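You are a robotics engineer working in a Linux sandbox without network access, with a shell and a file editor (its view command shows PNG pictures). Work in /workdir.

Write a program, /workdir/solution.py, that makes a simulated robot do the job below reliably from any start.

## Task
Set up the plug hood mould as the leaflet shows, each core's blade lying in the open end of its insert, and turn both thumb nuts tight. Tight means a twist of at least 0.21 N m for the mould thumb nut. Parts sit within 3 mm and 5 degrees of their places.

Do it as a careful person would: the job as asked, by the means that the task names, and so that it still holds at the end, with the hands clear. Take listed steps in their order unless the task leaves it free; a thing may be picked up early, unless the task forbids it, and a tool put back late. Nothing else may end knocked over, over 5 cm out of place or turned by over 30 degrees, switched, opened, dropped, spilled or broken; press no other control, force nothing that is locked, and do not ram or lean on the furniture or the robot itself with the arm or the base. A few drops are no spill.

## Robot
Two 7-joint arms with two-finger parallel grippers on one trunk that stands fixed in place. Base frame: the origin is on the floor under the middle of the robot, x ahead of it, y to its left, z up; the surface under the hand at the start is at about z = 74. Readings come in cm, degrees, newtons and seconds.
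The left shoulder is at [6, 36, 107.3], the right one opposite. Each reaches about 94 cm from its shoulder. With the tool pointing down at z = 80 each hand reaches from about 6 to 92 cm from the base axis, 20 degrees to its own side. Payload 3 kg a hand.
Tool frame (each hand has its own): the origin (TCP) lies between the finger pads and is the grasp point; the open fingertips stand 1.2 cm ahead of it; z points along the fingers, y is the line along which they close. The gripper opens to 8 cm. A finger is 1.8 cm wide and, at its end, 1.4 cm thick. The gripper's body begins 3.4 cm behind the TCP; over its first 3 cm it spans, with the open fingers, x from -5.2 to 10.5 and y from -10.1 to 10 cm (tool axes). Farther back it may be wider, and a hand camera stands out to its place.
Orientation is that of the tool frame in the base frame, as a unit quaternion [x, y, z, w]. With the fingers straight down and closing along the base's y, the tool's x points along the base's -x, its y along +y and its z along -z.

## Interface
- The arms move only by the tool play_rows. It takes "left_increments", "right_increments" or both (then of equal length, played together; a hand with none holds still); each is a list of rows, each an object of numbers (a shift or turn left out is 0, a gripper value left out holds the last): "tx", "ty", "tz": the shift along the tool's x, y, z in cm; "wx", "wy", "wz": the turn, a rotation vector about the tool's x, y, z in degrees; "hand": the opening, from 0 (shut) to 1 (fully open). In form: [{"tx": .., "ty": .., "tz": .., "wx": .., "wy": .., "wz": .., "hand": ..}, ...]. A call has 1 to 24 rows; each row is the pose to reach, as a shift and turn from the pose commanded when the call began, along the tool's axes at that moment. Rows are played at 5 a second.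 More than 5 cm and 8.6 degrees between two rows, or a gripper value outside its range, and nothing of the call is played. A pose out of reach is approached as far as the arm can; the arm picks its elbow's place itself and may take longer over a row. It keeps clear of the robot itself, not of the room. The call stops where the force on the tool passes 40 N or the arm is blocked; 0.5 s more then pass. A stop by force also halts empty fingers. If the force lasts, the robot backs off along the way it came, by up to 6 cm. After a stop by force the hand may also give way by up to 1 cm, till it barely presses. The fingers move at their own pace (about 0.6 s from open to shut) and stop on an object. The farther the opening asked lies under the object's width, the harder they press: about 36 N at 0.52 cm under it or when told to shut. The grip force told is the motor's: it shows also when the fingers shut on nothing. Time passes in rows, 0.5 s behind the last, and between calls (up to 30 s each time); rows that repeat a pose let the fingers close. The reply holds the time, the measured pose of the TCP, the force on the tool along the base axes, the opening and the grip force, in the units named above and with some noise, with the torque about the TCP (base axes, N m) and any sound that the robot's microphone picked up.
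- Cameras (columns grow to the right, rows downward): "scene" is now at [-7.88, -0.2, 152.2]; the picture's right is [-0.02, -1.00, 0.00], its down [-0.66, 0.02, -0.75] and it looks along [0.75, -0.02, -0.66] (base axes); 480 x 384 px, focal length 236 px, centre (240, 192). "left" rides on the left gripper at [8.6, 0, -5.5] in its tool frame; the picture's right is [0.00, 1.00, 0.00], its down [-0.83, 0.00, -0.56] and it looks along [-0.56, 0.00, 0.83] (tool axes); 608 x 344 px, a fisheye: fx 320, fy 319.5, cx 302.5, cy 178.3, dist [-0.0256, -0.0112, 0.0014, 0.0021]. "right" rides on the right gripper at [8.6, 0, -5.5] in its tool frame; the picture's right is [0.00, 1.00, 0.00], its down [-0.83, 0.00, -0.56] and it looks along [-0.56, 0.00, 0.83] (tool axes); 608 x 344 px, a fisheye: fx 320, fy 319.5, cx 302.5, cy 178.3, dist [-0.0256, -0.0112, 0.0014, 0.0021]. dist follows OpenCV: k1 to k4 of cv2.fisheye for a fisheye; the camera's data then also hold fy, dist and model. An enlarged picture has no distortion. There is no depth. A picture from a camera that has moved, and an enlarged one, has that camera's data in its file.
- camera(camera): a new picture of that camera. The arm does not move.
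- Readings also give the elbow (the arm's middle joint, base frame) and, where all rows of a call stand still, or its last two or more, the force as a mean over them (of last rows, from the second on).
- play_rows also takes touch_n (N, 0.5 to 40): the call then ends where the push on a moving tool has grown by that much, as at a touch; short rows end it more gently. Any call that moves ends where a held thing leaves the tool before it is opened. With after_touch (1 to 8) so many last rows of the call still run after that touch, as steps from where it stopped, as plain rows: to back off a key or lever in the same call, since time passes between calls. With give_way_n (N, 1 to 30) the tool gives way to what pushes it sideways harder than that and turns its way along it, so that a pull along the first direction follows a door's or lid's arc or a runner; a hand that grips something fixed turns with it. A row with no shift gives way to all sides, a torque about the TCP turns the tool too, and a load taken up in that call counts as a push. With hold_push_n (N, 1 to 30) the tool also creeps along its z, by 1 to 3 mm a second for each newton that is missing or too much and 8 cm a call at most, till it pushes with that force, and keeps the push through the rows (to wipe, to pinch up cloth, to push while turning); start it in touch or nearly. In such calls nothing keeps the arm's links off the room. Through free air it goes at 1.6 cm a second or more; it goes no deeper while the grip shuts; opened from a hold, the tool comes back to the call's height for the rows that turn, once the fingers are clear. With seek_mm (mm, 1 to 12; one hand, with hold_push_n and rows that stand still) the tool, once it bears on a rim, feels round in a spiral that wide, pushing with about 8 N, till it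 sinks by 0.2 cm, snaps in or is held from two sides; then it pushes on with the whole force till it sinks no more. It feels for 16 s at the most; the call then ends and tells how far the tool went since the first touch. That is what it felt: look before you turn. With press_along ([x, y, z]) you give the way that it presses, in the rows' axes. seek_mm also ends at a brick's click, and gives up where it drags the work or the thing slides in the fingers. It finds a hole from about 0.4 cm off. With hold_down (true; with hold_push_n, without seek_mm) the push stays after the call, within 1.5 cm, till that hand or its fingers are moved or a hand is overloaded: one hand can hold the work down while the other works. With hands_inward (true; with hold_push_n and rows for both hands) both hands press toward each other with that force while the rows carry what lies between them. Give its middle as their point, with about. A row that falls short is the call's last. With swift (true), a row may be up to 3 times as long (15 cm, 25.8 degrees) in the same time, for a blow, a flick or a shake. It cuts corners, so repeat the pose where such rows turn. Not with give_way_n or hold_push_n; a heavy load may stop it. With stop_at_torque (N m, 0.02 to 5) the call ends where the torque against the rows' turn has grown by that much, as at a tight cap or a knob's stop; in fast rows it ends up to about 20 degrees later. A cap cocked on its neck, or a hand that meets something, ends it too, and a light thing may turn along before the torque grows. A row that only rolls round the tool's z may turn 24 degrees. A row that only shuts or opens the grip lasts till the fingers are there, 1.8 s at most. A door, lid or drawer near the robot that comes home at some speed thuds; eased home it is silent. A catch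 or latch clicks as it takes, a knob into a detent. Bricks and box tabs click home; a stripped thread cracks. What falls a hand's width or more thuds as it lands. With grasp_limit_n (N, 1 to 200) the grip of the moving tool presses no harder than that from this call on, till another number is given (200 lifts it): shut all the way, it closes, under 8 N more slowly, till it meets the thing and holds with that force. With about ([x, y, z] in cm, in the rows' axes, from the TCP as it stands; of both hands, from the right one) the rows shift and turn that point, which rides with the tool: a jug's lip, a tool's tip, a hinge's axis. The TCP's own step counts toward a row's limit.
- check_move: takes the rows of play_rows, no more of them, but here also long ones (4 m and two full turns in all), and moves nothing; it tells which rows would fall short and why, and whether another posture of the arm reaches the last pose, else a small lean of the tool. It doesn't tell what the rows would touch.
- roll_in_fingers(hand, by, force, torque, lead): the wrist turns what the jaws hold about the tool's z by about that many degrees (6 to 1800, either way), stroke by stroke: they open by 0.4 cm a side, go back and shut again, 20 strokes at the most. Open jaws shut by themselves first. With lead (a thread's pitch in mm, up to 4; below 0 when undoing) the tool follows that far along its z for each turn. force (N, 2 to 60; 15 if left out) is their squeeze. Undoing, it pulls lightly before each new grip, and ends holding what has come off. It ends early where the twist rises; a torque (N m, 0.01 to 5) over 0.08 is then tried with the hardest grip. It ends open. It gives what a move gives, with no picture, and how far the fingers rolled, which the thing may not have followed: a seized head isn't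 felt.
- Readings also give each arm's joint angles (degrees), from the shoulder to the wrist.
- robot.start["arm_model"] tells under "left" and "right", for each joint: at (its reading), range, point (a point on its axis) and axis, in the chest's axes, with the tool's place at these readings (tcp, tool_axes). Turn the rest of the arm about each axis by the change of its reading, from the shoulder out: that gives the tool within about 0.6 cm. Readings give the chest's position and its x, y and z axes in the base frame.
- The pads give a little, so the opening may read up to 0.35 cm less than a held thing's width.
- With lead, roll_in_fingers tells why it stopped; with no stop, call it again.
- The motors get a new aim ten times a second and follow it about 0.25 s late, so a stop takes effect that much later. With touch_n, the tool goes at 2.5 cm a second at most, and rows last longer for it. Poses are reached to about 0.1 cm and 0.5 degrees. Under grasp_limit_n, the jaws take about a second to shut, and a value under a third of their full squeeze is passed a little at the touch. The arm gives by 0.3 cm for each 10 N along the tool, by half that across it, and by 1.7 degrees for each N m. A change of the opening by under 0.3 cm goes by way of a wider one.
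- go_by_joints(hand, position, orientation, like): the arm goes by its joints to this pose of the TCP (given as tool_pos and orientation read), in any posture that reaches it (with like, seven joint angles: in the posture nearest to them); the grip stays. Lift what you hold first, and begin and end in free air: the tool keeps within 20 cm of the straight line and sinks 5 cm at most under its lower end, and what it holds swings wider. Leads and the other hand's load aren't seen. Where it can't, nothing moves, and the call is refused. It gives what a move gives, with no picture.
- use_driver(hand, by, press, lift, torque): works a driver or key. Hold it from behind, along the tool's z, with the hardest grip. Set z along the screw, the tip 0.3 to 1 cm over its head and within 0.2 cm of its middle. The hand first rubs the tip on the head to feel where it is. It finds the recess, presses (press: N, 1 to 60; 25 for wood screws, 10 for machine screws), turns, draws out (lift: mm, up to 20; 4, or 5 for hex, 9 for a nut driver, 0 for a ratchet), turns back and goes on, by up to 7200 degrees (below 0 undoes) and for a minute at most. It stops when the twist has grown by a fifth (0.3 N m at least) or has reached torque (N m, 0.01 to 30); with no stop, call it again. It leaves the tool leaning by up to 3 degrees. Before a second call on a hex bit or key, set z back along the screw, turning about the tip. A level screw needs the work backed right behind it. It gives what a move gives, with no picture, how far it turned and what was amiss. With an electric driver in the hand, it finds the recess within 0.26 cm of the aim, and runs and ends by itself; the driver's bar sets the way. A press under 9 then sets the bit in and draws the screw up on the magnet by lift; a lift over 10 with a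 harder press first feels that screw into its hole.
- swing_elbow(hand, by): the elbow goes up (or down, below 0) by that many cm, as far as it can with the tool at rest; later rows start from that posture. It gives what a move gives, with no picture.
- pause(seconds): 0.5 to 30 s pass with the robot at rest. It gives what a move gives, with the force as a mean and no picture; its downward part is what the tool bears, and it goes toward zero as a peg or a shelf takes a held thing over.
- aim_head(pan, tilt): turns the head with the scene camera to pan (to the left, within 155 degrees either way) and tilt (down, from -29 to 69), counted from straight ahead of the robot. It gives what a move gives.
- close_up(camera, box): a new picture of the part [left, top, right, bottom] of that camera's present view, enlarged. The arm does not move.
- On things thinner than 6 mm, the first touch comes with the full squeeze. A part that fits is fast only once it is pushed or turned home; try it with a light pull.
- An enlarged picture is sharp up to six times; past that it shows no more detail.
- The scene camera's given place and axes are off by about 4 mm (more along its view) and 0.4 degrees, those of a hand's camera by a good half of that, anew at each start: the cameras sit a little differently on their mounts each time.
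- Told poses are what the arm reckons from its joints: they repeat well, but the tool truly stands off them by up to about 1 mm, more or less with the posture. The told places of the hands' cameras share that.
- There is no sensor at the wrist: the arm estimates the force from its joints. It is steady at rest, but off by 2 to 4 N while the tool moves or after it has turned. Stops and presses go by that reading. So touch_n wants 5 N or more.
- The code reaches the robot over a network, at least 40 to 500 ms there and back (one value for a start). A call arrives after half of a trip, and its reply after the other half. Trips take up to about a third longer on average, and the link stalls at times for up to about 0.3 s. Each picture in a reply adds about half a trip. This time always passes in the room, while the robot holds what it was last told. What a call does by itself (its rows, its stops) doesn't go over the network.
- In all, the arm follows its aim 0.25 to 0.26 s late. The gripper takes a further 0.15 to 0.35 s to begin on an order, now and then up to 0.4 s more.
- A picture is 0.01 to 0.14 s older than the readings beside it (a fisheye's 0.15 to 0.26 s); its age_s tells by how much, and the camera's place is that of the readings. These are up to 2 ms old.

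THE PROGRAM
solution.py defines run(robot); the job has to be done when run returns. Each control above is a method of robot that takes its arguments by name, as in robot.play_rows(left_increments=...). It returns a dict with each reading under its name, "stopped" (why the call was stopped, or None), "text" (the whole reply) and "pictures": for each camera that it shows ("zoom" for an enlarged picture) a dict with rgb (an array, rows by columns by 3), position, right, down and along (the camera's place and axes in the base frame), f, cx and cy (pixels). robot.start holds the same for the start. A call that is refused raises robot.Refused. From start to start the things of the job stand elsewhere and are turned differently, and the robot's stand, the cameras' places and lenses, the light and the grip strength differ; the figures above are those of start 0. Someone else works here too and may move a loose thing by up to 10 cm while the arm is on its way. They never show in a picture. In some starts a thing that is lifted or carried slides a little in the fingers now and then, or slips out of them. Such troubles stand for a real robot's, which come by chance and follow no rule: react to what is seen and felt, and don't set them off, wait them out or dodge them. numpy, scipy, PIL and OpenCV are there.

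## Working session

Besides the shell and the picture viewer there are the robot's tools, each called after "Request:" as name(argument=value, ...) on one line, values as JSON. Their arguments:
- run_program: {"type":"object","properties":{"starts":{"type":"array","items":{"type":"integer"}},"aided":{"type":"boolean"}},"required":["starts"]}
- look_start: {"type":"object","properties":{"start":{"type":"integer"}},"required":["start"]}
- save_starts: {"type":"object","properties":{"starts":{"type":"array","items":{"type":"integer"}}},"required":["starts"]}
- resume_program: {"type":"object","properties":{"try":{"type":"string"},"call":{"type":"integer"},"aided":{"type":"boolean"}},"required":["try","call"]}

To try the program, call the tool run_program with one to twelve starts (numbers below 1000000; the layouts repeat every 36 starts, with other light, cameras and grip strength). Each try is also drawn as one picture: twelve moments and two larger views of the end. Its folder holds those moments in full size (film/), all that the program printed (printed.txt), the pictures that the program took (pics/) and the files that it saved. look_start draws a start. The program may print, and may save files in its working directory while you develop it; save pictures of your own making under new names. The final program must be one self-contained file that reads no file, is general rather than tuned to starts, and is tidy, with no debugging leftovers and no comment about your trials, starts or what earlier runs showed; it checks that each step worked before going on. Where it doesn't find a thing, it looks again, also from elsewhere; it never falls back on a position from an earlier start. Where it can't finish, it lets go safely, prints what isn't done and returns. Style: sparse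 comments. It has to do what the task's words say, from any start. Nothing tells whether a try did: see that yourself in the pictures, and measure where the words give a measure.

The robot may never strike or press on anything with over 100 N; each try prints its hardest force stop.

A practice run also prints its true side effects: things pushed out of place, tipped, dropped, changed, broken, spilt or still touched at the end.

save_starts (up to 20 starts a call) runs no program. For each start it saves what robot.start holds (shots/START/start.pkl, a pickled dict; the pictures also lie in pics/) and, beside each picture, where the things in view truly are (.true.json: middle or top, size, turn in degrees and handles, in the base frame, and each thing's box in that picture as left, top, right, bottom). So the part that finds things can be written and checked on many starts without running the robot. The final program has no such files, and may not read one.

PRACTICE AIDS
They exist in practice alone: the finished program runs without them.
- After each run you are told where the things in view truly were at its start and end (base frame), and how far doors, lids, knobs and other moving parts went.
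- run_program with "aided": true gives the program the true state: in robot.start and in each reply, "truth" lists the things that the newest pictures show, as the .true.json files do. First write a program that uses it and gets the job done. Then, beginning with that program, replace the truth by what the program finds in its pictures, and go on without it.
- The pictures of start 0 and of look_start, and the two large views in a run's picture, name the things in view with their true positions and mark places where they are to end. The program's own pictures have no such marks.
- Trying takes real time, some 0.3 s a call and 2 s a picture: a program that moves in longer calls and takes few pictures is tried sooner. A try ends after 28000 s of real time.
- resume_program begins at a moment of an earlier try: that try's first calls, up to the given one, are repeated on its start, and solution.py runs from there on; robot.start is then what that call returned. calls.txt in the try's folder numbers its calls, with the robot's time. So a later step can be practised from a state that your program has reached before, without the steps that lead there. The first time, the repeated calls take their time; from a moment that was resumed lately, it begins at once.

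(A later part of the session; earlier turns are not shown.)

```bash
cd /workdir && cp -r src tmp/src_v11 && cat src/a_head.py src/b_shape.py
```

```text
"""Sets up the plug hood mould. Lengths are in cm, poses are 4x4 matrices in the base frame."""
import itertools
from collections import Counter, namedtuple

import cv2
import numpy as np
from scipy.optimize import least_squares
from scipy.spatial import ConvexHull, KDTree
from scipy.spatial.transform import Rotation

UP = np.array([0.0, 0.0, 1.0])
BENCH_HEIGHT = 74.0


class Setback(Exception):
    """A step did not work out."""


# ---------------------------------------------------------------- poses

def shift(x=0.0, y=0.0, z=0.0):
    pose = np.eye(4)
    pose[:3, 3] = x, y, z
    return pose


def turn(axis, degrees):
    c, s = np.cos(np.radians(degrees)), np.sin(np.radians(degrees))
    i, j = {"x": (1, 2), "y": (2, 0), "z": (0, 1)}[axis]
    pose = np.eye(4)
    pose[i, i], pose[i, j], pose[j, i], pose[j, j] = c, -s, s, c
    return pose


def twist(step):
    pose = shift(*step[:3])
    pose[:3, :3] = cv2.Rodrigues(np.array(step[3:], float))[0]
    return pose


def untwist(pose):
    return np.r_[pose[:3, 3], Rotation.from_matrix(pose[:3, :3]).as_rotvec()]


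def inverse(pose):
    out = np.eye(4)
    out[:3, :3] = pose[:3, :3].T
    out[:3, 3] = -pose[:3, 3] @ pose[:3, :3]
    return out


def carry(pose, points):
    return np.asarray(points, float) @ pose[:3, :3].T + pose[:3, 3]


def heading(pose):
    return np.degrees(np.arctan2(pose[1, 0], pose[0, 0]))


def wrap(degrees):
    return (degrees + 180) % 360 - 180


def unit(vectors):
    return vectors / (np.linalg.norm(vectors, axis=-1, keepdims=True) + 1e-12)


def angle_between(a, b):
    return np.degrees(np.arccos(np.clip(unit(a) @ unit(b), -1, 1)))


def separation(a, b):
    """The distance and the angle between two poses."""
    step = untwist(inverse(a) @ b)
    return np.linalg.norm(step[:3]), np.degrees(np.linalg.norm(step[3:]))


def swing(a, b):
    """The least rotation vector that turns direction a into b."""
    return unit(np.cross(a, b)) * np.radians(angle_between(a, b))


def about(point, motion):
    return shift(*point) @ motion @ shift(*-np.asarray(point))


def grid(*axes):
    return np.stack(np.meshgrid(*axes, indexing="ij"), -1).reshape(-1, len(axes)).astype(float)


# ---------------------------------------------------------------- shapes

class Shape:
    """Convex solids, and the edges of them that a camera may see."""

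    def __init__(self, spacing=0.16):
        self.spacing = spacing
        self.solids, self.cones, self.sights = [], [], {}
        self.corners = self.points = self.tangents = self.skin = np.zeros((0, 3))
        self.fine = np.zeros(0, bool)

    def _add(self, points, tangents, fine):
        self.points = np.vstack([self.points, points])
        self.tangents = np.vstack([self.tangents, tangents])
        self.fine = np.r_[self.fine, np.full(len(points), fine)]

    def _along(self, a, b):
        a, b = np.asarray(a, float), np.asarray(b, float)
        n = max(1, int(round(np.linalg.norm(b - a) / self.spacing)) - 1)
        return a + np.outer(np.arange(1, n + 1) / (n + 1), b - a), np.tile(unit(b - a), (n, 1))

    def line(self, *corners, fine=False):
        for a, b in zip(corners, corners[1:]):
            self._add(*self._along(a, b), fine)
        return self

    def frame(self, x0, x1, y0, y1, z, fine=False):
        return self.line((x0, y0, z), (x1, y0, z), (x1, y1, z), (x0, y1, z), (x0, y0, z), fine=fine)

    def ring(self, radius, z, at=(0, 0)):
        a = np.linspace(0, 2 * np.pi, max(12, int(2 * np.pi * radius / self.spacing)), endpoint=False)
        self._add(np.c_[at[0] + radius * np.cos(a), at[1] + radius * np.sin(a), z + 0 * a],
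                  np.c_[-np.sin(a), np.cos(a), 0 * a], False)
        return self

    def solid(self, corners):
        corners = np.array(list(corners), float)
        planes = np.unique(ConvexHull(corners).equations.round(6), axis=0)
        self.solids.append((planes[:, :3], -planes[:, 3], corners.min(0), corners.max(0)))
        self.corners = np.vstack([self.corners, corners])
        self.middle = (self.corners.min(0) + self.corners.max(0)) / 2
        self.radius = np.linalg.norm(self.corners - self.middle, axis=1).max()
        return self

    def box(self, x0, x1, y0, y1, z0, z1, edges=True, bevel=0.0):
        self.solid(itertools.product((x0, x1), (y0, y1), (z0, z1)))
        if edges:
            x0, y0, z0, x1, y1, z1 = x0 + bevel, y0 + bevel, z0 + bevel, x1 - bevel, y1 - bevel, z1 - bevel
            self.frame(x0, x1, y0, y1, z0).frame(x0, x1, y0, y1, z1)
            for x, y in itertools.product((x0, x1), (y0, y1)):
                self.line((x, y, z0), (x, y, z1))
        return self

    def cone(self, r0, r1, z0, z1, at=(0, 0), rims=(True, True)):
        a = np.linspace(0, 2 * np.pi, 20, endpoint=False)
        ends = (r0, z0), (r1, z1)
        self.solid(np.vstack([np.c_[at[0] + r * np.cos(a), at[1] + r * np.sin(a), z + 0 * a] for r, z in ends]))
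        self.cones.append((r0, r1, z0, z1, at))
        for shown, (r, z) in zip(rims, ends):
            if shown:
                self.ring(r, z, at)
        return self

    def coloured(self, x0, x1, y0, y1, z0, z1):
        """Marks the region whose colour tells the kind."""
        self.skin = grid(np.linspace(x0, x1, 3), np.linspace(y0, y1, 3), np.linspace(z0, z1, 3))
        return self

    def hides(self, points, eye, grow=-0.04):
        hidden = np.zeros(len(points), bool)
        for normals, offsets, _, _ in self.solids:
            rate = (eye - points) @ normals.T + 1e-12
            t = (offsets + grow - points @ normals.T) / rate
            hidden |= np.where(rate < 0, t, 0).max(1) < np.minimum(np.where(rate > 0, t, 1).min(1), 1)
        return hidden

    def gap(self, points, limit):
        """The least distance from the points, up to limit; below 0 inside."""
        for normals, offsets, low, high in self.solids:
            near = points[((points > low - limit) & (points < high + limit)).all(1)]
            if len(near):
                outside = np.linalg.norm(np.maximum(np.maximum(low - near, near - high), 0), axis=1)
                faces = (near @ normals.T - offsets).max(1)
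                limit = min(limit, np.where(outside > 0, np.maximum(outside, faces), faces).min())
        return limit

    def outline(self, eye):
        """Edge points in sight from eye (shape frame), their tangents, and which of them are fine detail."""
        points, tangents = [self.points], [self.tangents]
        for r0, r1, z0, z1, at in self.cones:
            dx, dy = eye[0] - at[0], eye[1] - at[1]
            ratio = (r0 + (r1 - r0) * (eye[2] - z0) / (z1 - z0)) / (np.hypot(dx, dy) + 1e-9)
            for side in (1, -1) if abs(ratio) < 1 else ():
                a = np.arctan2(dy, dx) + side * np.arccos(ratio)
                p, t = self._along(*[(at[0] + r * np.cos(a), at[1] + r * np.sin(a), z) for r, z in ((r0, z0), (r1, z1))])
                points.append(p)
                tangents.append(t)
        points, tangents = np.vstack(points), np.vstack(tangents)
        fine = np.r_[self.fine, np.zeros(len(points) - len(self.fine), bool)]
        keep = ~self.hides(points, eye) & (np.abs((unit(eye - points) * tangents).sum(1)) < 0.96)
        return points[keep], tangents[keep], fine[keep]

    def sketch(self, eye):
        """A thinned outline for searching, kept for like directions of view."""
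        way = eye - self.middle
        key = (*np.round(6 * unit(way)).astype(int), np.linalg.norm(way) > 45)
        if key not in self.sights:
            points, tangents, fine = self.outline(eye)
            some = np.flatnonzero(~fine)
            some = some[np.linspace(0, len(some) - 1, min(len(some), int(36 + 8 * self.radius))).astype(int)]
            self.sights[key] = points[some], tangents[some]
        return self.sights[key]


ROW_X, SOCKET_X, SLAB_TOP, FLOOR, SPACER_TOP, STUD_TOP = 1.3, -2.6, 2.37, 1.4, 3.77, 7.2
POCKET_Y, PIN_Y, STUD_Y, PLATE_TOP, THREAD_PITCH = (1.8, 5.4), 8.2, 10.8, 5.0, 0.125


def insert_shape(cavity, notch, floor):
    s = Shape().box(-2, 2, -1.2, 1.2, 0, floor, False).frame(-1.97, 1.97, -1.17, 1.17, 0.03)
    s.box(1, 2, -1.2, 1.2, 0, 1.83, False).box(-2, -1.6, -1.2, 1.2, 0, 1.73, False)
    for k in (-1, 1):
        s.box(-2, 2, k * cavity, k * 1.2, 0, 2, False).box(1, 2, k * 0.17, k * 1.2, 0, 2, False)
        s.line((-1.97, k * notch, 1.97), (-1.97, k * 1.17, 1.97), (1.97, k * 1.17, 1.97), (1.97, k * notch, 1.97))
        s.line((1.97, k * notch, 2), (1.97, k * 0.17, 2), (1, k * 0.17, 2), (1, k * cavity, 2), (-1.6, k * cavity, 2),
               (-1.6, k * notch, 2), (-2, k * notch, 2), fine=True)
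        for x in (-1.97, 1.97):
            s.line((x, k * 1.17, 0), (x, k * 1.17, 2))
    s.frame(-1.6, 1, -cavity, cavity, floor, True).frame(-2, -1.6, -notch, notch, 1.73, True)
    return s.coloured(-1.5, 1.5, -0.8, 0.8, 1.5, 1.9)


def core_shape(blade):
    s = Shape().box(-0.8, 0.8, -0.8, 0.8, 0, 3.2, bevel=0.025).box(0.8, 4.4, -blade, blade, 1.75, 2.23, bevel=0.015)
    return s.coloured(-0.45, 0.45, -0.45, 0.45, 0.8, 2.8)


def plate_shape():
    s = Shape(0.3).box(-2.2, 2.2, -12.5, 12.5, 0.4, 1.6, bevel=0.025).ring(0.74, 1.58)
    s.box(-2, 2, -6.6, 6.6, 0, 0.4, False)
    for k, z in itertools.product((-1, 1), (0.42, 1.58)):
        s.ring(0.67, z, (0, k * PIN_Y)).ring(0.51, z, (0, k * STUD_Y))
    for k, pocket, rib in itertools.product((-1, 1), POCKET_Y, (-1.2, -0.9, 0.9, 1.2)):
        s.line((-2, k * pocket + rib, 0), (2, k * pocket + rib, 0))
    return s.coloured(-1.5, 1.5, -10, 6, 1.2, 1.6)


def bolster_shape():
    s = Shape(0.3).box(-4.5, 4.5, -12.5, 12.5, 0, 2.4, bevel=0.025)
    for k in (-1, 1):
        for y in POCKET_Y:
            s.frame(ROW_X - 2.06, ROW_X + 2.06, k * y - 1.26, k * y + 1.26, SLAB_TOP)
            s.frame(SOCKET_X - 0.86, SOCKET_X + 0.86, k * y - 0.86, k * y + 0.86, SLAB_TOP)
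        stud = ROW_X, k * STUD_Y
        s.ring(0.64, SLAB_TOP, (ROW_X, k * PIN_Y)).cone(1.1, 1.1, 2.4, SPACER_TOP, stud)
        s.cone(0.4, 0.4, SPACER_TOP, STUD_TOP - 0.05, stud, (False, False)).ring(0.31, STUD_TOP, stud)
    return s.coloured(-4.1, -3.8, -11, 11, 2.3, 2.4)


def rack_shape():
    s = Shape(0.5).box(-13, 13, -5.1, 5.1, 0, 3)
    s.cone(0.85, 0.85, 3, 13, (10, 0), (True, False)).cone(1.35, 1.35, 13, 24, (10, 0), (False, False))
    for y in (-2.8, 2.8):
        s.cone(1.05, 1.05, 3, 5.6, (-10, y)).cone(0.95, 0.95, 3, 7, (-4, y)).cone(0.6, 0.6, 3, 20, (2.5, y))
    return s


SHAPES = {
    "brass insert": insert_shape(0.8, 0.63, 1.4),
    "copper insert": insert_shape(0.53, 0.4, 1.6),
    "wide core": core_shape(0.58),
    "slim core": core_shape(0.33),
    "guide pin": Shape().cone(0.54, 0.6, 0, 0.1, rims=(True, False)).cone(0.6, 0.6, 0.1, 3.55, rims=(False, False))
    .cone(0.6, 0.39, 3.55, 4.2, rims=(False, True)).coloured(-0.2, 0.2, -0.2, 0.2, 1.5, 3.8),
    "top plate": plate_shape(),
    "sprue bush": Shape().cone(0.68, 0.68, 0, 1.1, rims=(True, False)).cone(1.39, 1.39, 1.1, 2.45)
    .ring(0.66, 2.5).ring(0.29, 2.5).coloured(-0.8, 0.8, -0.8, 0.8, 1.4, 2),
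    "thumb nut": Shape().cone(0.79, 0.79, 0, 0.53).cone(1.5, 1.5, 0.53, 1.57)
    .ring(0.46, 1.6).ring(0.46, 0).coloured(-0.85, 0.85, -0.85, 0.85, 1.2, 1.5),
    "bolster": bolster_shape(),
    "pin block": Shape(0.3).box(-5, 5, -3, 3, 0, 1.8).ring(0.7, 1.8, (2.8, 0)).ring(0.7, 1.8, (-2.8, 0)),
    "bush block": Shape(0.3).box(-2.5, 2.5, -2.5, 2.5, 0, 1.6).ring(0.75, 1.6),
    "rack": rack_shape(),
    "press": Shape(0.5).box(-7.5, 7.5, -11, 11, 0, 1.6).box(4.5, 7.1, -2.5, 2.5, 1.6, 20).cone(0.4, 0.4, 20, 23, (5.6, 0))
    .cone(1, 1, 1.6, 5.2, (1.5, 4.4)).cone(1, 1, 1.6, 5.2, (1.5, -4.4)),
    "leaflet": Shape(0.6).solid((x, y, z) for x, z in ((0, 0), (14.9, 25.8), (15.5, 0)) for y in (-21, 21))
    .line((7, -21, 12.15), (0, -21, 0), (0, 21, 0), (7, 21, 12.15)),
}
PARTS = {"brass insert": 2, "copper insert": 2, "wide core": 2, "slim core": 2, "guide pin": 2, "top plate": 1,
         "sprue bush": 1, "thumb nut": 2}
ROUND = ("guide pin", "sprue bush", "thumb nut")

# The ways in which each part can come to rest; upright comes first.
INSERT_RESTS = [("x", 0), ("x", 90), ("x", -90), ("x", 180), ("y", 90), ("y", -90)]
CORE_RESTS = [("x", 0), ("y", 26), ("x", 90), ("x", -90), ("y", -90), ("y", 180), ("y", 165)]
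RESTS = {"brass insert": INSERT_RESTS, "copper insert": INSERT_RESTS, "wide core": CORE_RESTS, "slim core": CORE_RESTS,
         "guide pin": [("y", 0), ("y", 90), ("y", 180)], "sprue bush": [("y", 0), ("y", 90), ("y", 57), ("y", 180)],
         "thumb nut": [("y", 0), ("y", 180), ("y", 90)], "top plate": [("y", tilt) for tilt in (0, 35, -35, 90, -90, 180)]}
DECKS = {"bolster": 2.4, "top plate": 1.6, "pin block": 1.8, "bush block": 1.6, "rack": 3}  # tops that a part may land on


class Thing:
    def __init__(self, kind, pose, score=0.0):
        self.kind, self.pose, self.shape = kind, pose, SHAPES[kind]
        self.score, self.evidence, self.middle = score, 0.0, carry(pose, self.shape.middle)
        corners = carry(pose, self.shape.corners)
        self.low, self.high = corners.min(0), corners.max(0)

    @property
    def tilt(self):
        return angle_between(self.pose[:3, 2], UP)

    def gap(self, points, limit):
        near = points[np.linalg.norm(points - self.middle, axis=1) < self.shape.radius + max(limit, 0)]
        return self.shape.gap(carry(inverse(self.pose), near), limit) if len(near) else limit

    def hides(self, points, eye, grow):
        back = inverse(self.pose)
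        return self.shape.hides(carry(back, points), carry(back, eye), grow)


def resting(kind, attitude):
    """The pose with that attitude in which the thing's middle is over the origin and it rests on z = 0."""
    shape, pose = SHAPES[kind], attitude.copy()
    pose[:3, 3] = 0
    x, y, _ = carry(pose, shape.middle)
    return shift(-x, -y, -carry(pose, shape.corners)[:, 2].min()) @ pose
```

```bash
cd /workdir && cat src/g_job.py
```

```text
# ---------------------------------------------------------------- looking round

LOOKALIKES = {"brass insert": "copper insert", "copper insert": "brass insert", "wide core": "slim core",
              "slim core": "wide core", "thumb nut": "sprue bush", "sprue bush": "thumb nut"}


def flattened(thing, level):
    return Thing(thing.kind, shift(*thing.pose[:2, 3], level) @ turn("z", heading(thing.pose)), thing.score)


class Scout(Bench):
    """Moves the hands about and finds the things."""

    def __init__(self, robot):
        super().__init__([Arm(robot, "left"), Arm(robot, "right")])
        self.robot, self.head_mend, self.bound_for = robot, None, None
        self.load = None  # the held part, posed in the tool's frame
        self.inspected, self.decoys, self.lost_at = [], [], None

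    def travel(self, arm, goal, opening=None):
        if self.active not in (None, arm):
            self.park()
        self.active, self.bound_for = arm, goal
        near = np.vstack([fingers(arm.opening)[::3], fingers(opening or arm.opening)[1::3]])
        if self.load:
            near = np.vstack([near, carry(self.load.pose, np.vstack([self.load.shape.corners, self.load.shape.points]))])
        stopped = arm.play(self.route(arm, goal, near) + [goal] * 2, opening)
        distance, angle = separation(arm.pose, goal)
        if stopped or distance > 1 or angle > 5:
            raise Setback(stopped or "the arm fell short")
        arm.raise_elbow()

    def park(self):
        arm = self.active
        if not arm:
            return
        try:
            self.travel(arm, arm.home)
        except Setback:
            arm.feel(shift(z=max(arm.home[2, 3] - arm.pose[2, 3], 0)) @ arm.pose, 0.5, 15)
        if separation(arm.pose, arm.home)[0] > 3 or abs(arm.joints[2]) > 0.8:
            arm.unwind()
        self.active = None

    def overview(self):
        lens = self.robot.start["pictures"]["scene"]
        size = np.array(lens["rgb"].shape[1::-1]) * lens["f"] / 1060
        middles = grid([0, -0.95, 0.95], [-0.46, 0.47]) * size + (lens["cx"], lens["cy"])
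        boxes = [np.r_[at - size / 2, at + size / 2].tolist() for at in middles]
        return stitch([self.robot.close_up(camera="scene", box=box)["pictures"]["zoom"] for box in boxes])

    def begin(self):
        """Finds the bolster, calibrates the three cameras on it, and then finds the parts."""
        self.park()
        for arm in self.arms:
            arm.play(between(arm.pose, arm.home, 4))
        self.robot.aim_head(pan=(0, 12, -12)[len(self.setbacks) % 3], tilt=46)
        picture = self.overview()
        view, ahead = View(picture), np.array([66, 0, self.level])
        sighting = (find_fixture(view, "bolster", range(-30, 31, 2), ahead, (24, 36), rise=0.5)
                    or find_fixture(view, "bolster", range(0, 360, 2), ahead, (36, 60), rise=0.5))
        if not sighting:
            raise Setback("the bolster is not in sight")
        self.bolster = flattened(sighting, self.level)
        self.map_fixtures(view)
        places = {arm: self.calibrate_hand(arm) for arm in self.arms[::-1]}
        middle = np.mean(list(places.values()), axis=0)
        for arm, place in places.items():
            arm.offset = arm.offset + middle - place
        self.level, self.bolster = middle[2], Thing("bolster", shift(*middle) @ turn("z", heading(self.bolster.pose)))
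        self.head_mend, _ = calibrate([view], [sighting], self.bolster, [0.4, 0.4, 0.6] + [0.007] * 3, [0.03] * 3 + [1e-3] * 3)
        self.survey(picture)

    def calibrate_hand(self, arm):
        """Learns how the hand's camera truly sits by looking at the bolster from all round. Gives where that is."""
        views, sightings = [], []
        for yaw, pitch, distance in ((-50, 0, 19), (0, 0, 18), (60, -15, 21), (120, 25, 17)):
            middle = carry(self.bolster.pose, (0, 2 * arm.sign, SLAB_TOP))
            self.travel(arm, arm.facing(middle, distance, -arm.sign * yaw, pitch), 8)
            view = arm.look(middle, 14)
            sighting = find_fixture(view, "bolster", heading(self.bolster.pose) + np.arange(-2, 3), self.bolster.pose[:3, 3],
                                    (2.5, 2.5), rise=0.3, lean=0.005)
            if sighting:
                views.append(view)
                sightings.append(sighting)
                self.bolster = flattened(sighting, self.level)
        if len(views) < 3:
            raise Setback(f"the {arm.side} hand's camera does not make out the bolster")
        arm.mend, bolster = calibrate(views, sightings, self.bolster, [0.25] * 3 + [0.005] * 3, [1, 1, 0.07, 1e-3, 1e-3, 0.05])
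        self.bolster = flattened(bolster, self.level)
        return bolster.pose[:3, 3]

    def map_fixtures(self, view):
        self.fixtures = find_leaflets(view, self.bolster)
        for kind, most, least in (("rack", 18, 0.33), ("press", 18, 0.33), ("pin block", 90, 0.42), ("bush block", 45, 0.45)):
            found = find_fixture(view, kind, heading(self.bolster.pose) + np.arange(-most, most + 1, 3),
                                 carry(self.bolster.pose, (8, -30 if kind == "press" else -5, 0)), (24, 48), self.standing, least)
            self.fixtures += [found] if found else []

    def follow_bolster(self, view):
        stayed = settle([view], self.bolster, self.seated)
        guesses = scan(view, "bolster", attitudes_of("bolster"), self.bolster.pose[:3, 3], (12, 12))
        best = best_of([stayed] + [settle([view], guess, reaches=COARSE) for guess in best_of(guesses, 4)], 1)[0]
        distance, angle = separation(best.pose, self.bolster.pose)
        if best.score > 0.3 and (distance > 0.25 or angle > 1):
            self.bolster = flattened(best, self.level)

    def guesses(self, view, kind, rests, centre, half, known, anywhere=False):
        """Where a part may be on the bench or, if anywhere, also on top of the other things or in a seat."""
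        surfaces = [(centre, half)]
        for thing in known if anywhere else ():
            if thing.kind in DECKS:
                surfaces.append((np.r_[thing.middle[:2], thing.low[2] + DECKS[thing.kind]], (thing.high - thing.low)[:2] / 2))
        found = [thing for at, extent in surfaces for thing in candidates(view, kind, rests, at, extent, known)]
        found += self.lodged([view], kind, known) if anywhere else []
        if anywhere and kind != "top plate" and np.linalg.norm(view.eye - self.bolster.middle) < 40:
            heights = (SLAB_TOP + 1.2, PLATE_TOP + 0.9)[:1 + (kind in ("sprue bush", "thumb nut"))]
            for spot in carry(self.bolster.pose, grid([0], [-8, 0, 8], heights)):
                found += tumbled([view], kind, spot, 4.5, known)
        found = [thing for thing in discounted([view], found, known)
                 if (convincing(thing) or not self.perched(thing) and kind != "top plate")
                 and any(np.hypot(*(thing.middle - arm.pivots[0])[:2]) < 92 for arm in self.arms)]
        for thing in found:
            strikes = sum(np.linalg.norm(thing.middle - decoy) < 1.2 for decoy in self.decoys)
            thing.score, thing.evidence = thing.score * 0.78 ** strikes, thing.evidence * 0.6 ** strikes
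        return found

    def lodged(self, views, kind, known):
        """Fitted guesses for a part that has dropped into one of the empty seats."""
        things = [settle(views, Thing(kind, self.bolster.pose @ seat.pose), known) for seat in SEATS[len(self.done):]
                  if seat.kind == kind or seat.kind == LOOKALIKES.get(kind) and kind not in ROUND]
        return things + [settle(views, thing, known) for thing in reversals(things)]

    def survey(self, picture, fallen=None):
        """Lists the loose parts. One kind of them may have fallen and lie anyhow."""
        view = View(picture, self.head_mend)
        self.follow_bolster(view)
        self.map_fixtures(view)
        trail = [thing.middle for thing in self.loose if thing.kind == fallen and thing.score > 0.48]
        checks = [(thing, settle([view], thing, self.standing)) for thing in self.loose if thing in self.inspected]
        self.loose = [thing for thing, seen in checks if seen.score > 0.4 and separation(thing.pose, seen.pose)[0] < 0.5]
        wanted = Counter(PARTS) - Counter(thing.kind for thing in self.done + self.loose)
        centre, found = carry(self.bolster.pose, (-2, 0, 0)), []
        for kind in wanted:
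            rests = RESTS[kind][:None if kind == fallen else 2 if kind in ("guide pin", "sprue bush") else 1]
            found += self.guesses(view, kind, rests, centre, (36, 42), self.standing + self.loose, kind == fallen)
        for thing in found if self.lost_at is not None else ():
            if thing.kind == fallen and all(np.linalg.norm(thing.middle - at) > 1.5 for at in trail):
                odds = 1 - 0.3 * ramp(np.hypot(*(thing.middle - self.lost_at)[:2]), 15, 30)
                thing.score, thing.evidence = thing.score * odds, thing.evidence * odds
        self.loose += choose(found, wanted, view.eye)
        note("survey", self.fixtures, view=view, things=self.loose + self.standing)

    def peer(self, arm, poses, point, span):
        """Looks at the point from the first of the poses that the hand can take with ease. Gives the view or None."""
        for pose in poses:
            joints = arm.posture(pose)
            if joints is not None and (self.room(pose, fingers(8), arm.links(joints), self.others(None)) > 0.9 * ROOMY).all():
                self.travel(arm, pose, 8)
                return arm.look(point, span)
        return None

    def search(self, kind, near):
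        """Looks the bench over with the hands' cameras, from the point near outward."""
        spots = carry(self.bolster.pose, grid([-20, -2, 14], [-26, -9, 9, 27], [0]))
        for spot in [np.r_[near[:2], self.level]] + sorted(spots, key=lambda at: np.linalg.norm(at - near)):
            arm = self.arms[int(spot[1] < 0)]
            view = self.peer(arm, [arm.facing(spot, distance, 0, pitch) for distance in (23, 30) for pitch in (25, 10, -5)], spot, 15)
            found = self.guesses(view, kind, RESTS[kind], spot, (12, 12), self.others(None), True) if view else []
            if any(self.inspect(arm, thing) for thing in found and choose(found, PARTS, view.eye, 0.36)):
                return True
        return False

    def look_around(self, arm, thing, view):
        """The view and up to two more of the thing, from other sides."""
        def novelty(pose):
            way = (pose @ arm.mount)[:3, 3] - thing.middle
            apart = min(35, *(angle_between(way, view.eye - thing.middle) for view in views))
            return apart - 0.3 * angle_between(way, UP) - np.linalg.norm(way) - separation(arm.pose, pose)[1] / 40

        views, hover, opening = [view], self.bound_for, arm.opening
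        poses = [arm.facing(thing.middle, *stance) for stance in grid([17, 22], range(-120, 121, 30), [25, 10, -5])]
        poses = [pose for pose in poses if not self.screened(arm, pose, thing)]
        for _ in range(2):
            views += filter(None, [self.peer(arm, sorted(poses, key=novelty, reverse=True), thing.middle, 6.5)])
        self.travel(arm, hover, opening)
        return views

    def recognise(self, views, thing):
        """What close views show where the thing was seen, the most plausible first."""
        blockers, askew = self.standing, self.perched(thing)
        spots = [np.r_[thing.middle[:2], level] for level in (self.level, thing.low[2])[:1 + askew]]
        decks = [other for other in self.loose if other.kind in DECKS]
        found = [settle(views, guess, blockers, rise=0.05)
                 for kind in {thing.kind, LOOKALIKES.get(thing.kind, thing.kind)} for rest in RESTS[kind] for spot in spots for view in views
                 for guess in clear_of(self.fixtures + self.seated + decks + [self.bolster] * (spot is spots[0]),
                                       sweep_around(view, kind, attitudes_of(kind, rest), spot, 3, 0.15, 4), 2)]
        found += [settle(views, guess, blockers, rise=0.05) for guess in reversals(found)]
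        found.append(settle(views, thing, blockers, (0.15, 0.1, 0.08), 0.05))
        if askew:
            found += [settle(views, guess, blockers, rise=0.15, lean=0.1) for guess in best_of(found, 3) + [thing]]
            found += self.lodged(views, thing.kind, blockers)
        if len(views) > 1:
            found += tumbled(views, thing.kind, thing.middle, 3, blockers + self.loose)
        found = discounted(views, found, blockers + decks)
        for pin in found if thing.kind == "guide pin" else ():
            if pin.tilt > 10:
                pin.score = np.mean([pin_score(view, pin, blockers) for view in views])
            if agree(pin, thing):
                pin.score += 0.12  # it mirrors the mat and is faint, but two sightings agree
                pin.evidence += 0.6 * (pin.tilt < 10)
        found = [guess for guess in found if convincing(guess) or agree(guess, thing) and guess.evidence > 3.8]
        return choose(found, PARTS, views[0].eye, 0.45 if len(views) == 1 else 0.4, 1)

    def inspect(self, arm, thing):
        """Takes a close look at a loose part, from several sides if it is hard to make out. Gives it as seen, or None."""
        def own(things):
            things = [new for new in things if new.kind == thing.kind]
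            return min(things, key=lambda new: any(agree(new, other) for other in self.loose), default=None)

        self.loose = [other for other in self.loose if other is not thing]
        view = arm.look(thing.middle, min(thing.shape.radius + 3.5, 11))
        seen = self.recognise([view], thing)
        best = own(seen) or next(iter(seen), None)
        if thing.kind != "top plate" and (not best or best.score < 0.55 or self.perched(best)):
            seen = self.recognise(self.look_around(arm, thing, view), thing)
        best = own(seen)
        for new in seen[:1] + [best] * bool(best):
            self.loose = [other for other in self.loose if other is not new and not overlap(other, new)] + [new]
            self.inspected.append(new)
        if best:
            self.refine_neighbours(view, best)
        else:
            self.decoys.append(thing.middle)
        return best

    def refine_neighbours(self, view, thing):
        """Places what stands beside the thing more exactly than the head's camera could."""
        def refined(other):
            if other in self.inspected or other.kind in ("rack", "press", "leaflet") or other.gap(thing.middle[None], 6) >= 6:
                return other
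            seen = settle([view], other, [one for one in self.others(None) if one is not other], COARSE[1:], 0.05)
            return seen if seen.score > 0.55 and convincing(seen) and np.less(separation(seen.pose, other.pose), (0.6, 5)).all() else other

        self.fixtures, self.loose = [refined(other) for other in self.fixtures], [refined(other) for other in self.loose]

    def regard_load(self, arm, view, blockers, spins=()):
        """Notes how the part sits in the fingers, where it may have slid, or spun as they closed."""
        kind, tool = self.load.kind, arm.pose

        def fitted(pose, spread):
            def moved(x):
                return tool @ about(UP * PAD, twist(x)) @ inverse(tool) @ pose

            x = adjust(lambda x: [(view, SHAPES[kind], inverse(view.pose) @ moved(x), blockers)], spread, (0.3, 0.2, 0.12, 0.07))
            return Thing(kind, moved(x), support(view, Thing(kind, moved(x)), blockers)[0])

        stayed = fitted(tool @ self.load.pose, [0.08, 0.08, 0.06, 0.008, 0.01, 0.008])
        turned = [tool @ about(UP * PAD, turn("y", angle)) @ self.load.pose for angle in range(-30, 31, 3)]
        turned += [about(carry(tool, UP * PAD), turn("z", angle)) @ tool @ self.load.pose for angle in spins]
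        slides = grid(np.arange(-9, 10) * 0.1, [0], np.arange(-9, 10) * 0.1) @ tool[:3, :3].T
        guesses = best_of([guess for pose in turned for guess in sweep(view, kind, [pose], slides, 0.1)], 4) + [stayed]
        slid = best_of([fitted(guess.pose, [0.3, 0.08, 0.3, 0.01, 0.04, 0.01]) for guess in guesses], 1)[0]
        doubt = angle_between(slid.pose[:3, 2], stayed.pose[:3, 2]) / 250
        best = slid if slid.score - doubt > max(1.15 * stayed.score + 0.04, 0.48) else stayed
        note("load", inverse(tool) @ stayed.pose @ inverse(self.load.pose), stayed.score, "slid" + "!" * (best is slid),
             inverse(tool) @ slid.pose @ inverse(self.load.pose), slid.score, best, view=view, things=[best])
        if best.score > 0.3:
            self.load = Thing(kind, inverse(tool) @ best.pose)
        return best.score

    def locate_mould(self, view, seat, part):
        """The pose of the bolster as the picture shows it round the seat, or None."""
        mould = [self.bolster] + self.seated
        base = mould.pop(-1 if seat.kind == "sprue bush" else 0)
        spot, blockers = carry(self.bolster.pose @ seat.pose, UP * seat.depth), mould + [part]

        def score(x):
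            return support(view, Thing(base.kind, about(spot, twist(x)) @ base.pose), blockers)[0]

        def fitted(start):
            return adjust(lambda x: [(view, base.shape, inverse(view.pose) @ about(spot, twist(x)) @ base.pose, blockers)],
                          [0.2, 0.2, 0.06, 0.002, 0.002, 0.006], (0.35, 0.25, 0.15, 0.1, 0.07), start)

        x, slides = fitted(np.zeros(6)), np.arange(-7, 8) * 0.1
        if score(x) < 0.62:
            x = max(x, fitted(max(grid(slides, slides, [0], [0], [0], [0]), key=score)), key=score)
        note("aim", twist(x), np.array([score(x), 1]), view=view, things=[blockers[-1], Thing(base.kind, about(spot, twist(x)) @ base.pose)])
        return about(spot, twist(x * (1, 1, 1, 0, 0, 1))) @ self.bolster.pose if score(x) > 0.38 else None

    def aim(self, arm, seat):
        """Looks at the held part and its seat together. Gives the pose of the bolster as this hand sees it."""
        def part():
            return Thing(seat.kind, arm.pose @ self.load.pose) if self.load else self.due

        view = arm.look(carry(part().pose, (0, 0, 0.3)), 7)
        if self.load and self.regard_load(arm, view, [self.bolster] + self.seated) < 0.3:
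            raise Setback(f"the {seat.kind} sits badly in the fingers")
        mould = self.locate_mould(view, seat, part())
        if mould is None and seat.kind == "top plate":
            arm.glide(shift(*-5 * self.bolster.pose[:3, 0]) @ arm.pose, 1)  # the plate itself may block the view
            mould = self.locate_mould(arm.look(self.due.middle, 8), seat, part())
        if mould is None:
            raise Setback("the bolster is not where it was seen")
        return mould

    def view_seat(self, arm, seat):
        """Looks at a part that was let go in its seat. Gives whether it sits there, and the part as seen, if at all."""
        expected, blockers = self.due, [self.bolster] + self.seated
        view = arm.look(expected.middle, min(expected.shape.radius + 3, 11))
        mould = self.locate_mould(view, seat, expected)
        if mould is not None:
            expected = Thing(seat.kind, mould @ seat.pose)
        there = settle([view], expected, blockers, (0.2, 0.12, 0.08))
        astray = [settle([view], Thing(seat.kind, shift(z=rise) @ expected.pose), blockers, rise=0.1, lean=0.05) for rise in (0.5, 1)]
        astray = [thing for thing in astray if np.linalg.norm(np.cross(thing.middle - there.middle, unit(there.middle - view.eye))) > 0.2]
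        astray += [settle([view], thing, blockers) for thing in reversals([there])]
        best = max([there] + astray, key=lambda thing: thing.score * (1.15 if thing is there else 1))
        note("seat", there, there.middle - expected.middle, astray, view=view, things=[best])
        if best.score < 0.25:
            return False, None
        return best is there and np.linalg.norm(there.middle - expected.middle) < min(0.27, there.score - 0.33), best
```

```bash
cd /workdir && cat src/h_run.py
```

```text
# ---------------------------------------------------------------- the job

STROKE, TIGHT_TORQUE = 285, 0.3
THREAD_RUN = 0.75  # a nut slides down its stud to this height above the plate, where the thread takes
NUT_TOOL = shift(z=2.05) @ DOWN  # high enough for the fingertips to pass over the guide pin
TAPS = [radius * turn("z", angle)[:2, 0] for radius, step in ((0, 360), (0.13, 60), (0.25, 30)) for angle in range(0, 360, step)]
EMPTY, MOST_SETBACKS = 0.15, 24


class Job(Scout):
    def __init__(self, robot):
        super().__init__(robot)
        self.move = None
        self.nut = None  # a nut that is on its stud but not tight yet: the arm, its final pose, and how far it has to go

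    def hover_over(self, arm, move):
        """A pose above the grip from which to look, shifted aside where things are close."""
        joints, others = arm.posture(move.pick), self.others(move.thing)

        def ease(offset):
            pose = shift(*offset) @ move.pick
            room = self.room(pose, fingers(5), arm.links(joints) + offset, others)
            return (room / ROOMY).min() - 0.1 * np.hypot(*offset[:2]) + (arm.posture(pose) is not None)

        offsets = grid([0, -1, 1], [0, -1, 1], [HOVER])
        return shift(*offsets[0] if joints is None else max(offsets, key=ease)) @ move.pick

    def approach(self, things, planner):
        """Brings a hand over the easiest of the things. Gives the move to make with it, or None."""
        for looks in range(5):
            move = easiest(map(planner, things))
            if not move:
                return None
            distance, angle = separation(move.arm.pose, shift(z=HOVER) @ move.pick)
            if not looks or distance > 2.5 or angle > 17:
                self.travel(move.arm, self.hover_over(move.arm, move), max(move.opening, 5))
                if looks < 3:
                    things = [self.inspect(move.arm, move.thing)]
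                    if not things[0]:
                        raise Setback(f"the {move.thing.kind} is not where it was seen")
                    continue
            return move

    def next_move(self, seat):
        things = [thing for thing in self.loose if thing.kind == seat.kind]
        if not things:
            raise Setback(f"no {seat.kind} is in sight")
        things = [thing for thing in things if self.perched(thing) and self.bolster.gap(thing.middle[None], 5) < 5] or things
        move = self.approach(things, lambda thing: self.plan(thing, seat))
        if not move:
            neighbours = [other for other in self.loose if any(0 < np.linalg.norm(other.middle - thing.middle) - 1
                                                               < thing.shape.radius + 5 for thing in things)]
            move = self.approach(neighbours, lambda thing: self.relocation(thing, alike(thing.kind, thing.pose)[0]))
        if not move:
            self.decoys += [thing.middle for thing in things]
            self.inspected = [thing for thing in self.inspected if thing not in things]
            raise Setback(f"no {seat.kind} is within reach")
        return move

    def check_grip(self):
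        hold = self.move.hold
        if not EMPTY < self.move.arm.opening < hold.width + 0.3 + 3 * abs(hold.slant[1, 2]):
            raise Setback(f"the {self.move.thing.kind} is not in the fingers")

    def pick(self, move):
        arm, thing, self.move = move.arm, move.thing, move
        above = self.hover_over(arm, move)
        arm.play(between(arm.pose, above, 1) + [above] * 3, move.opening)
        for height, stride in ((3, 0.5), (0, 0.5), (0, 0.2)):
            if height or separation(arm.pose, move.pick)[0] > 0.25:
                arm.feel(shift(z=height) @ move.pick, stride, 8)
        if separation(arm.pose, move.pick)[0] > 0.25:
            raise Setback(f"the fingers met something on the way to the {thing.kind}")
        arm.glide(move.pick)
        self.loose.remove(thing)
        if move.way == "push":
            return
        arm.set_opening(0)
        self.check_grip()
        off = untwist(inverse(arm.pose) @ move.pick) * (1, 0, 1, 0, 1, 0)
        self.load = Thing(thing.kind, twist(off) @ inverse(move.hold.pose))
        if move.way != "drag":
            arm.glide(shift(z=3) @ arm.pose, 1)
            self.check_grip()

    def let_go(self, arm, opening):
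        arm.set_opening(opening)
        self.load = None
        arm.glide(shift(z=HOVER) @ arm.pose, 0.8)

    def set_down(self, arm, target, release):
        self.travel(arm, shift(z=1.5) @ target @ inverse(self.load.pose))
        spins = range(-45, 46, 3) if "core" in self.load.kind else ()
        self.regard_load(arm, arm.look(carry(arm.pose, self.load.middle), 7), [], spins)
        goal = target @ inverse(self.load.pose)
        arm.glide(shift(z=0.8) @ goal, 0.5)
        arm.lower(shift(z=0.1) @ goal, 0.05)
        self.loose.append(Thing(self.load.kind, target))
        self.inspected.append(self.loose[-1])
        self.let_go(arm, release)

    def draw_near(self, move):
        move.arm.feel(shift(*move.target[:2, 3] - move.thing.pose[:2, 3], 0.05) @ move.arm.pose, 0.5, 15)
        slide = (move.arm.pose - move.pick)[:3, 3] * (1, 1, 0)
        pose = shift(*slide) @ move.thing.pose
        if move.way == "push":
            move.arm.glide(shift(*-0.5 * unit(slide)) @ move.arm.pose)
            pose = pushed(move.thing, move.pick[:3, 3], slide - 0.5 * unit(slide))
        self.loose.append(Thing(move.thing.kind, pose))
        self.let_go(move.arm, move.release)

    def insert(self, move, seat):
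        """Lowers the held part into its seat. Gives the seat's pose as this hand sees it and how far short it stopped."""
        arm, place = move.arm, inverse(self.bolster.pose) @ move.target
        home, entered = {"top plate": (0.2, 0.3), "thumb nut": (1, 1.6)}.get(seat.kind, (0.12, 0.4))
        self.travel(arm, shift(z=seat.depth + 1.1) @ move.target @ inverse(self.load.pose))
        for taps in (1, 1, 7, len(TAPS)):
            target = self.aim(arm, seat) @ place
            goal = target @ inverse(self.load.pose)
            distance, angle = separation(goal, move.target @ move.hold.pose)
            if (distance > 0.4 or angle > 3) and not self.effort(arm, goal, Thing(seat.kind, target), [move.release], self.others(None))[1]:
                raise Setback(f"the {seat.kind} has slid in the fingers")
            for tap in TAPS[:taps] if separation(arm.pose, goal)[1] < 2.5 else ():
                arm.glide(shift(*tap, seat.depth + 0.3) @ goal, 0.4)
                short = arm.lower(shift(*tap) @ goal, home)
                self.check_grip()
                note("short", arm.pose[:3, 3] - goal[:3, 3], tap)
                if short < entered:
                    return shift(*tap) @ target, short
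                if short > seat.depth + 0.6 and taps > 1:
                    raise Setback(f"something lies in the place of the {seat.kind}")
                arm.glide(shift(z=seat.depth + 0.4 - short) @ arm.pose, 0.4)
            arm.glide(shift(z=seat.depth + 0.9) @ goal, 0.5)
        raise Setback(f"the {seat.kind} does not go in")

    def install(self, seat):
        move = self.next_move(seat)
        self.pick(move)
        if move.way == "seat":
            target, short = self.insert(move, seat)
            if seat.kind == "thumb nut":
                if short < THREAD_RUN / 2:
                    raise Setback("the thumb nut meets no thread")
                self.nut, self.load = (move.arm, target, min(short, THREAD_RUN)), None
                return
            self.let_go(move.arm, move.release)
            seated, seen = self.view_seat(move.arm, seat)
            if not seated:
                self.loose += [seen] if seen else []
                self.inspected.append(seen)
                raise Setback(f"the {seat.kind} does not sit in its place")
            self.tick_off(seat)
        elif move.way == "shift":
            self.set_down(move.arm, move.target, move.release)
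        else:
            self.draw_near(move)
        self.shifts += move.way != "seat"
        if self.shifts > 5:
            raise Setback(f"no good grip on the {seat.kind} is found")

    def tighten(self, seat):
        """Runs the nut down in long strokes, then turns it until the wrist feels it tight."""
        arm, target, short = self.nut

        def tool(rise):
            return shift(*target[:3, 3] + UP * max(rise, 0)) @ turn("z", heading(arm.pose @ DOWN)) @ NUT_TOOL

        def stroke(degrees, rise, stride):
            arm.roll(arm.roll_to_middle() - degrees / 2, 4)
            arm.glide(tool(rise))
            arm.set_opening(0)
            if arm.opening < 2:
                self.nut = None
                raise Setback("the thumb nut is not on its stud")
            arm.roll(degrees, 0, stride)

        if separation(arm.pose, tool(short))[0] > 2:
            target = self.due.pose
            self.travel(arm, tool(HOVER), 5)
            target = self.aim(arm, seat) @ seat.pose
            arm.glide(tool(3))
            for _ in range(2):
                arm.feel(tool(short), 0.4)
            if separation(arm.pose, tool(short))[0] > 0.3:
                raise Setback("the fingers met something on the way to the thumb nut")
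        for done in range(int(short / (THREAD_PITCH * STROKE / 360))):
            self.nut = arm, target, short - (done + 1) * THREAD_PITCH * STROKE / 360
            stroke(STROKE, self.nut[2] - 0.1, 20)
        for _ in range(6):
            arm.roll(arm.roll_to_middle(), 4)
            arm.glide(tool(0))
            if arm.turn_until(TIGHT_TORQUE):
                break
        else:
            arm.set_opening(0)
            if not arm.feel(shift(z=3) @ arm.pose, 0.3):
                self.nut, self.load = None, Thing(seat.kind, inverse(NUT_TOOL))
            raise Setback("the thumb nut does not get tight")
        stroke(70, 0, 10)
        self.let_go(arm, 4.2)
        if not self.view_seat(arm, seat)[0]:
            self.nut = arm, target, 0.3
            raise Setback("the thumb nut is not down on the plate")
        self.nut = None
        self.tick_off(seat)

    def tick_off(self, seat):
        self.done.append(seat)
        self.setbacks, self.shifts, self.decoys = [], 0, []
        if all(other.kind != seat.kind for other in SEATS[len(self.done):]):
            self.lost_at = None

    def free_hand(self):
        """Puts down whatever the working hand holds and takes the hand away."""
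        arm = self.active
        if not arm:
            return
        arm.rest()
        if arm.opening < EMPTY:
            self.load, self.lost_at = None, arm.pose[:3, 3]
        if not self.load and arm.opening > EMPTY and arm.squeeze > 5:
            arm.set_opening(arm.opening + 1)
        if arm.pose[2, 3] < self.level + 9:
            arm.feel(shift(z=3.5) @ arm.pose, 0.5, 20)
        if self.load:
            held, hold = Thing(self.load.kind, arm.pose @ self.load.pose), self.move.hold._replace(pose=inverse(self.load.pose))
            targets = self.free_poses(held, self.move.target)
            _, target, release = min((self.landing(arm, held, one, arm.pose, targets) for one in (hold, self.move.hold)),
                                     key=lambda option: option[0])
            if target is None:
                raise Setback(f"there is nowhere to put the {held.kind} down")
            self.set_down(arm, target, release)
        self.park()

    def recover(self, seat):
        """Looks the bench over again, with the hands' cameras too where a part is missing or doubtful."""
        earlier_loss = self.lost_at
        self.free_hand()
        self.survey(self.overview(), None if self.nut else seat.kind)
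        guesses = [thing for thing in self.loose if thing.kind == seat.kind]
        doubtful = [thing for thing in guesses if thing not in self.inspected and (thing.score < 0.48 or len(self.decoys) > 1)]
        missing = sum(other.kind == seat.kind for other in SEATS[len(self.done):]) > len(guesses) - len(doubtful)
        if missing and not self.nut and (len(self.setbacks) % 2 or not guesses or self.lost_at is not earlier_loss):
            self.loose = [thing for thing in self.loose if thing not in doubtful]
            if not self.search(seat.kind, self.bolster.middle if self.lost_at is None else self.lost_at):
                self.loose += doubtful
                if not guesses or len(self.setbacks) % 9 == 0:
                    self.decoys = []  # one of them may have been the part after all

    def work(self):
        troubled = False
        while len(self.done) < len(SEATS) and len(self.setbacks) < MOST_SETBACKS:
            seat = SEATS[len(self.done)]
            try:
                if self.head_mend is None:
                    self.begin()
                elif troubled:
                    self.recover(seat)
                elif self.nut:
                    self.tighten(seat)
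                else:
                    self.install(seat)
                troubled = False
            except (Setback, self.robot.Refused) as trouble:
                print(f"Setback with the {seat.kind}: {trouble}")
                self.setbacks.append((self.active, self.bound_for))
                troubled = True

    def finish(self):
        for _ in range(3):
            try:
                self.free_hand()
            except (Setback, self.robot.Refused) as trouble:
                print(f"Setback while clearing the hands: {trouble}")
        left = [seat.kind for seat in SEATS[len(self.done):]]
        print("Not done: " + ", ".join(left) if left else "The mould is set up and both thumb nuts are tight.")


def run(robot):
    job = Job(robot)
    try:
        job.work()
    finally:
        job.finish()
```

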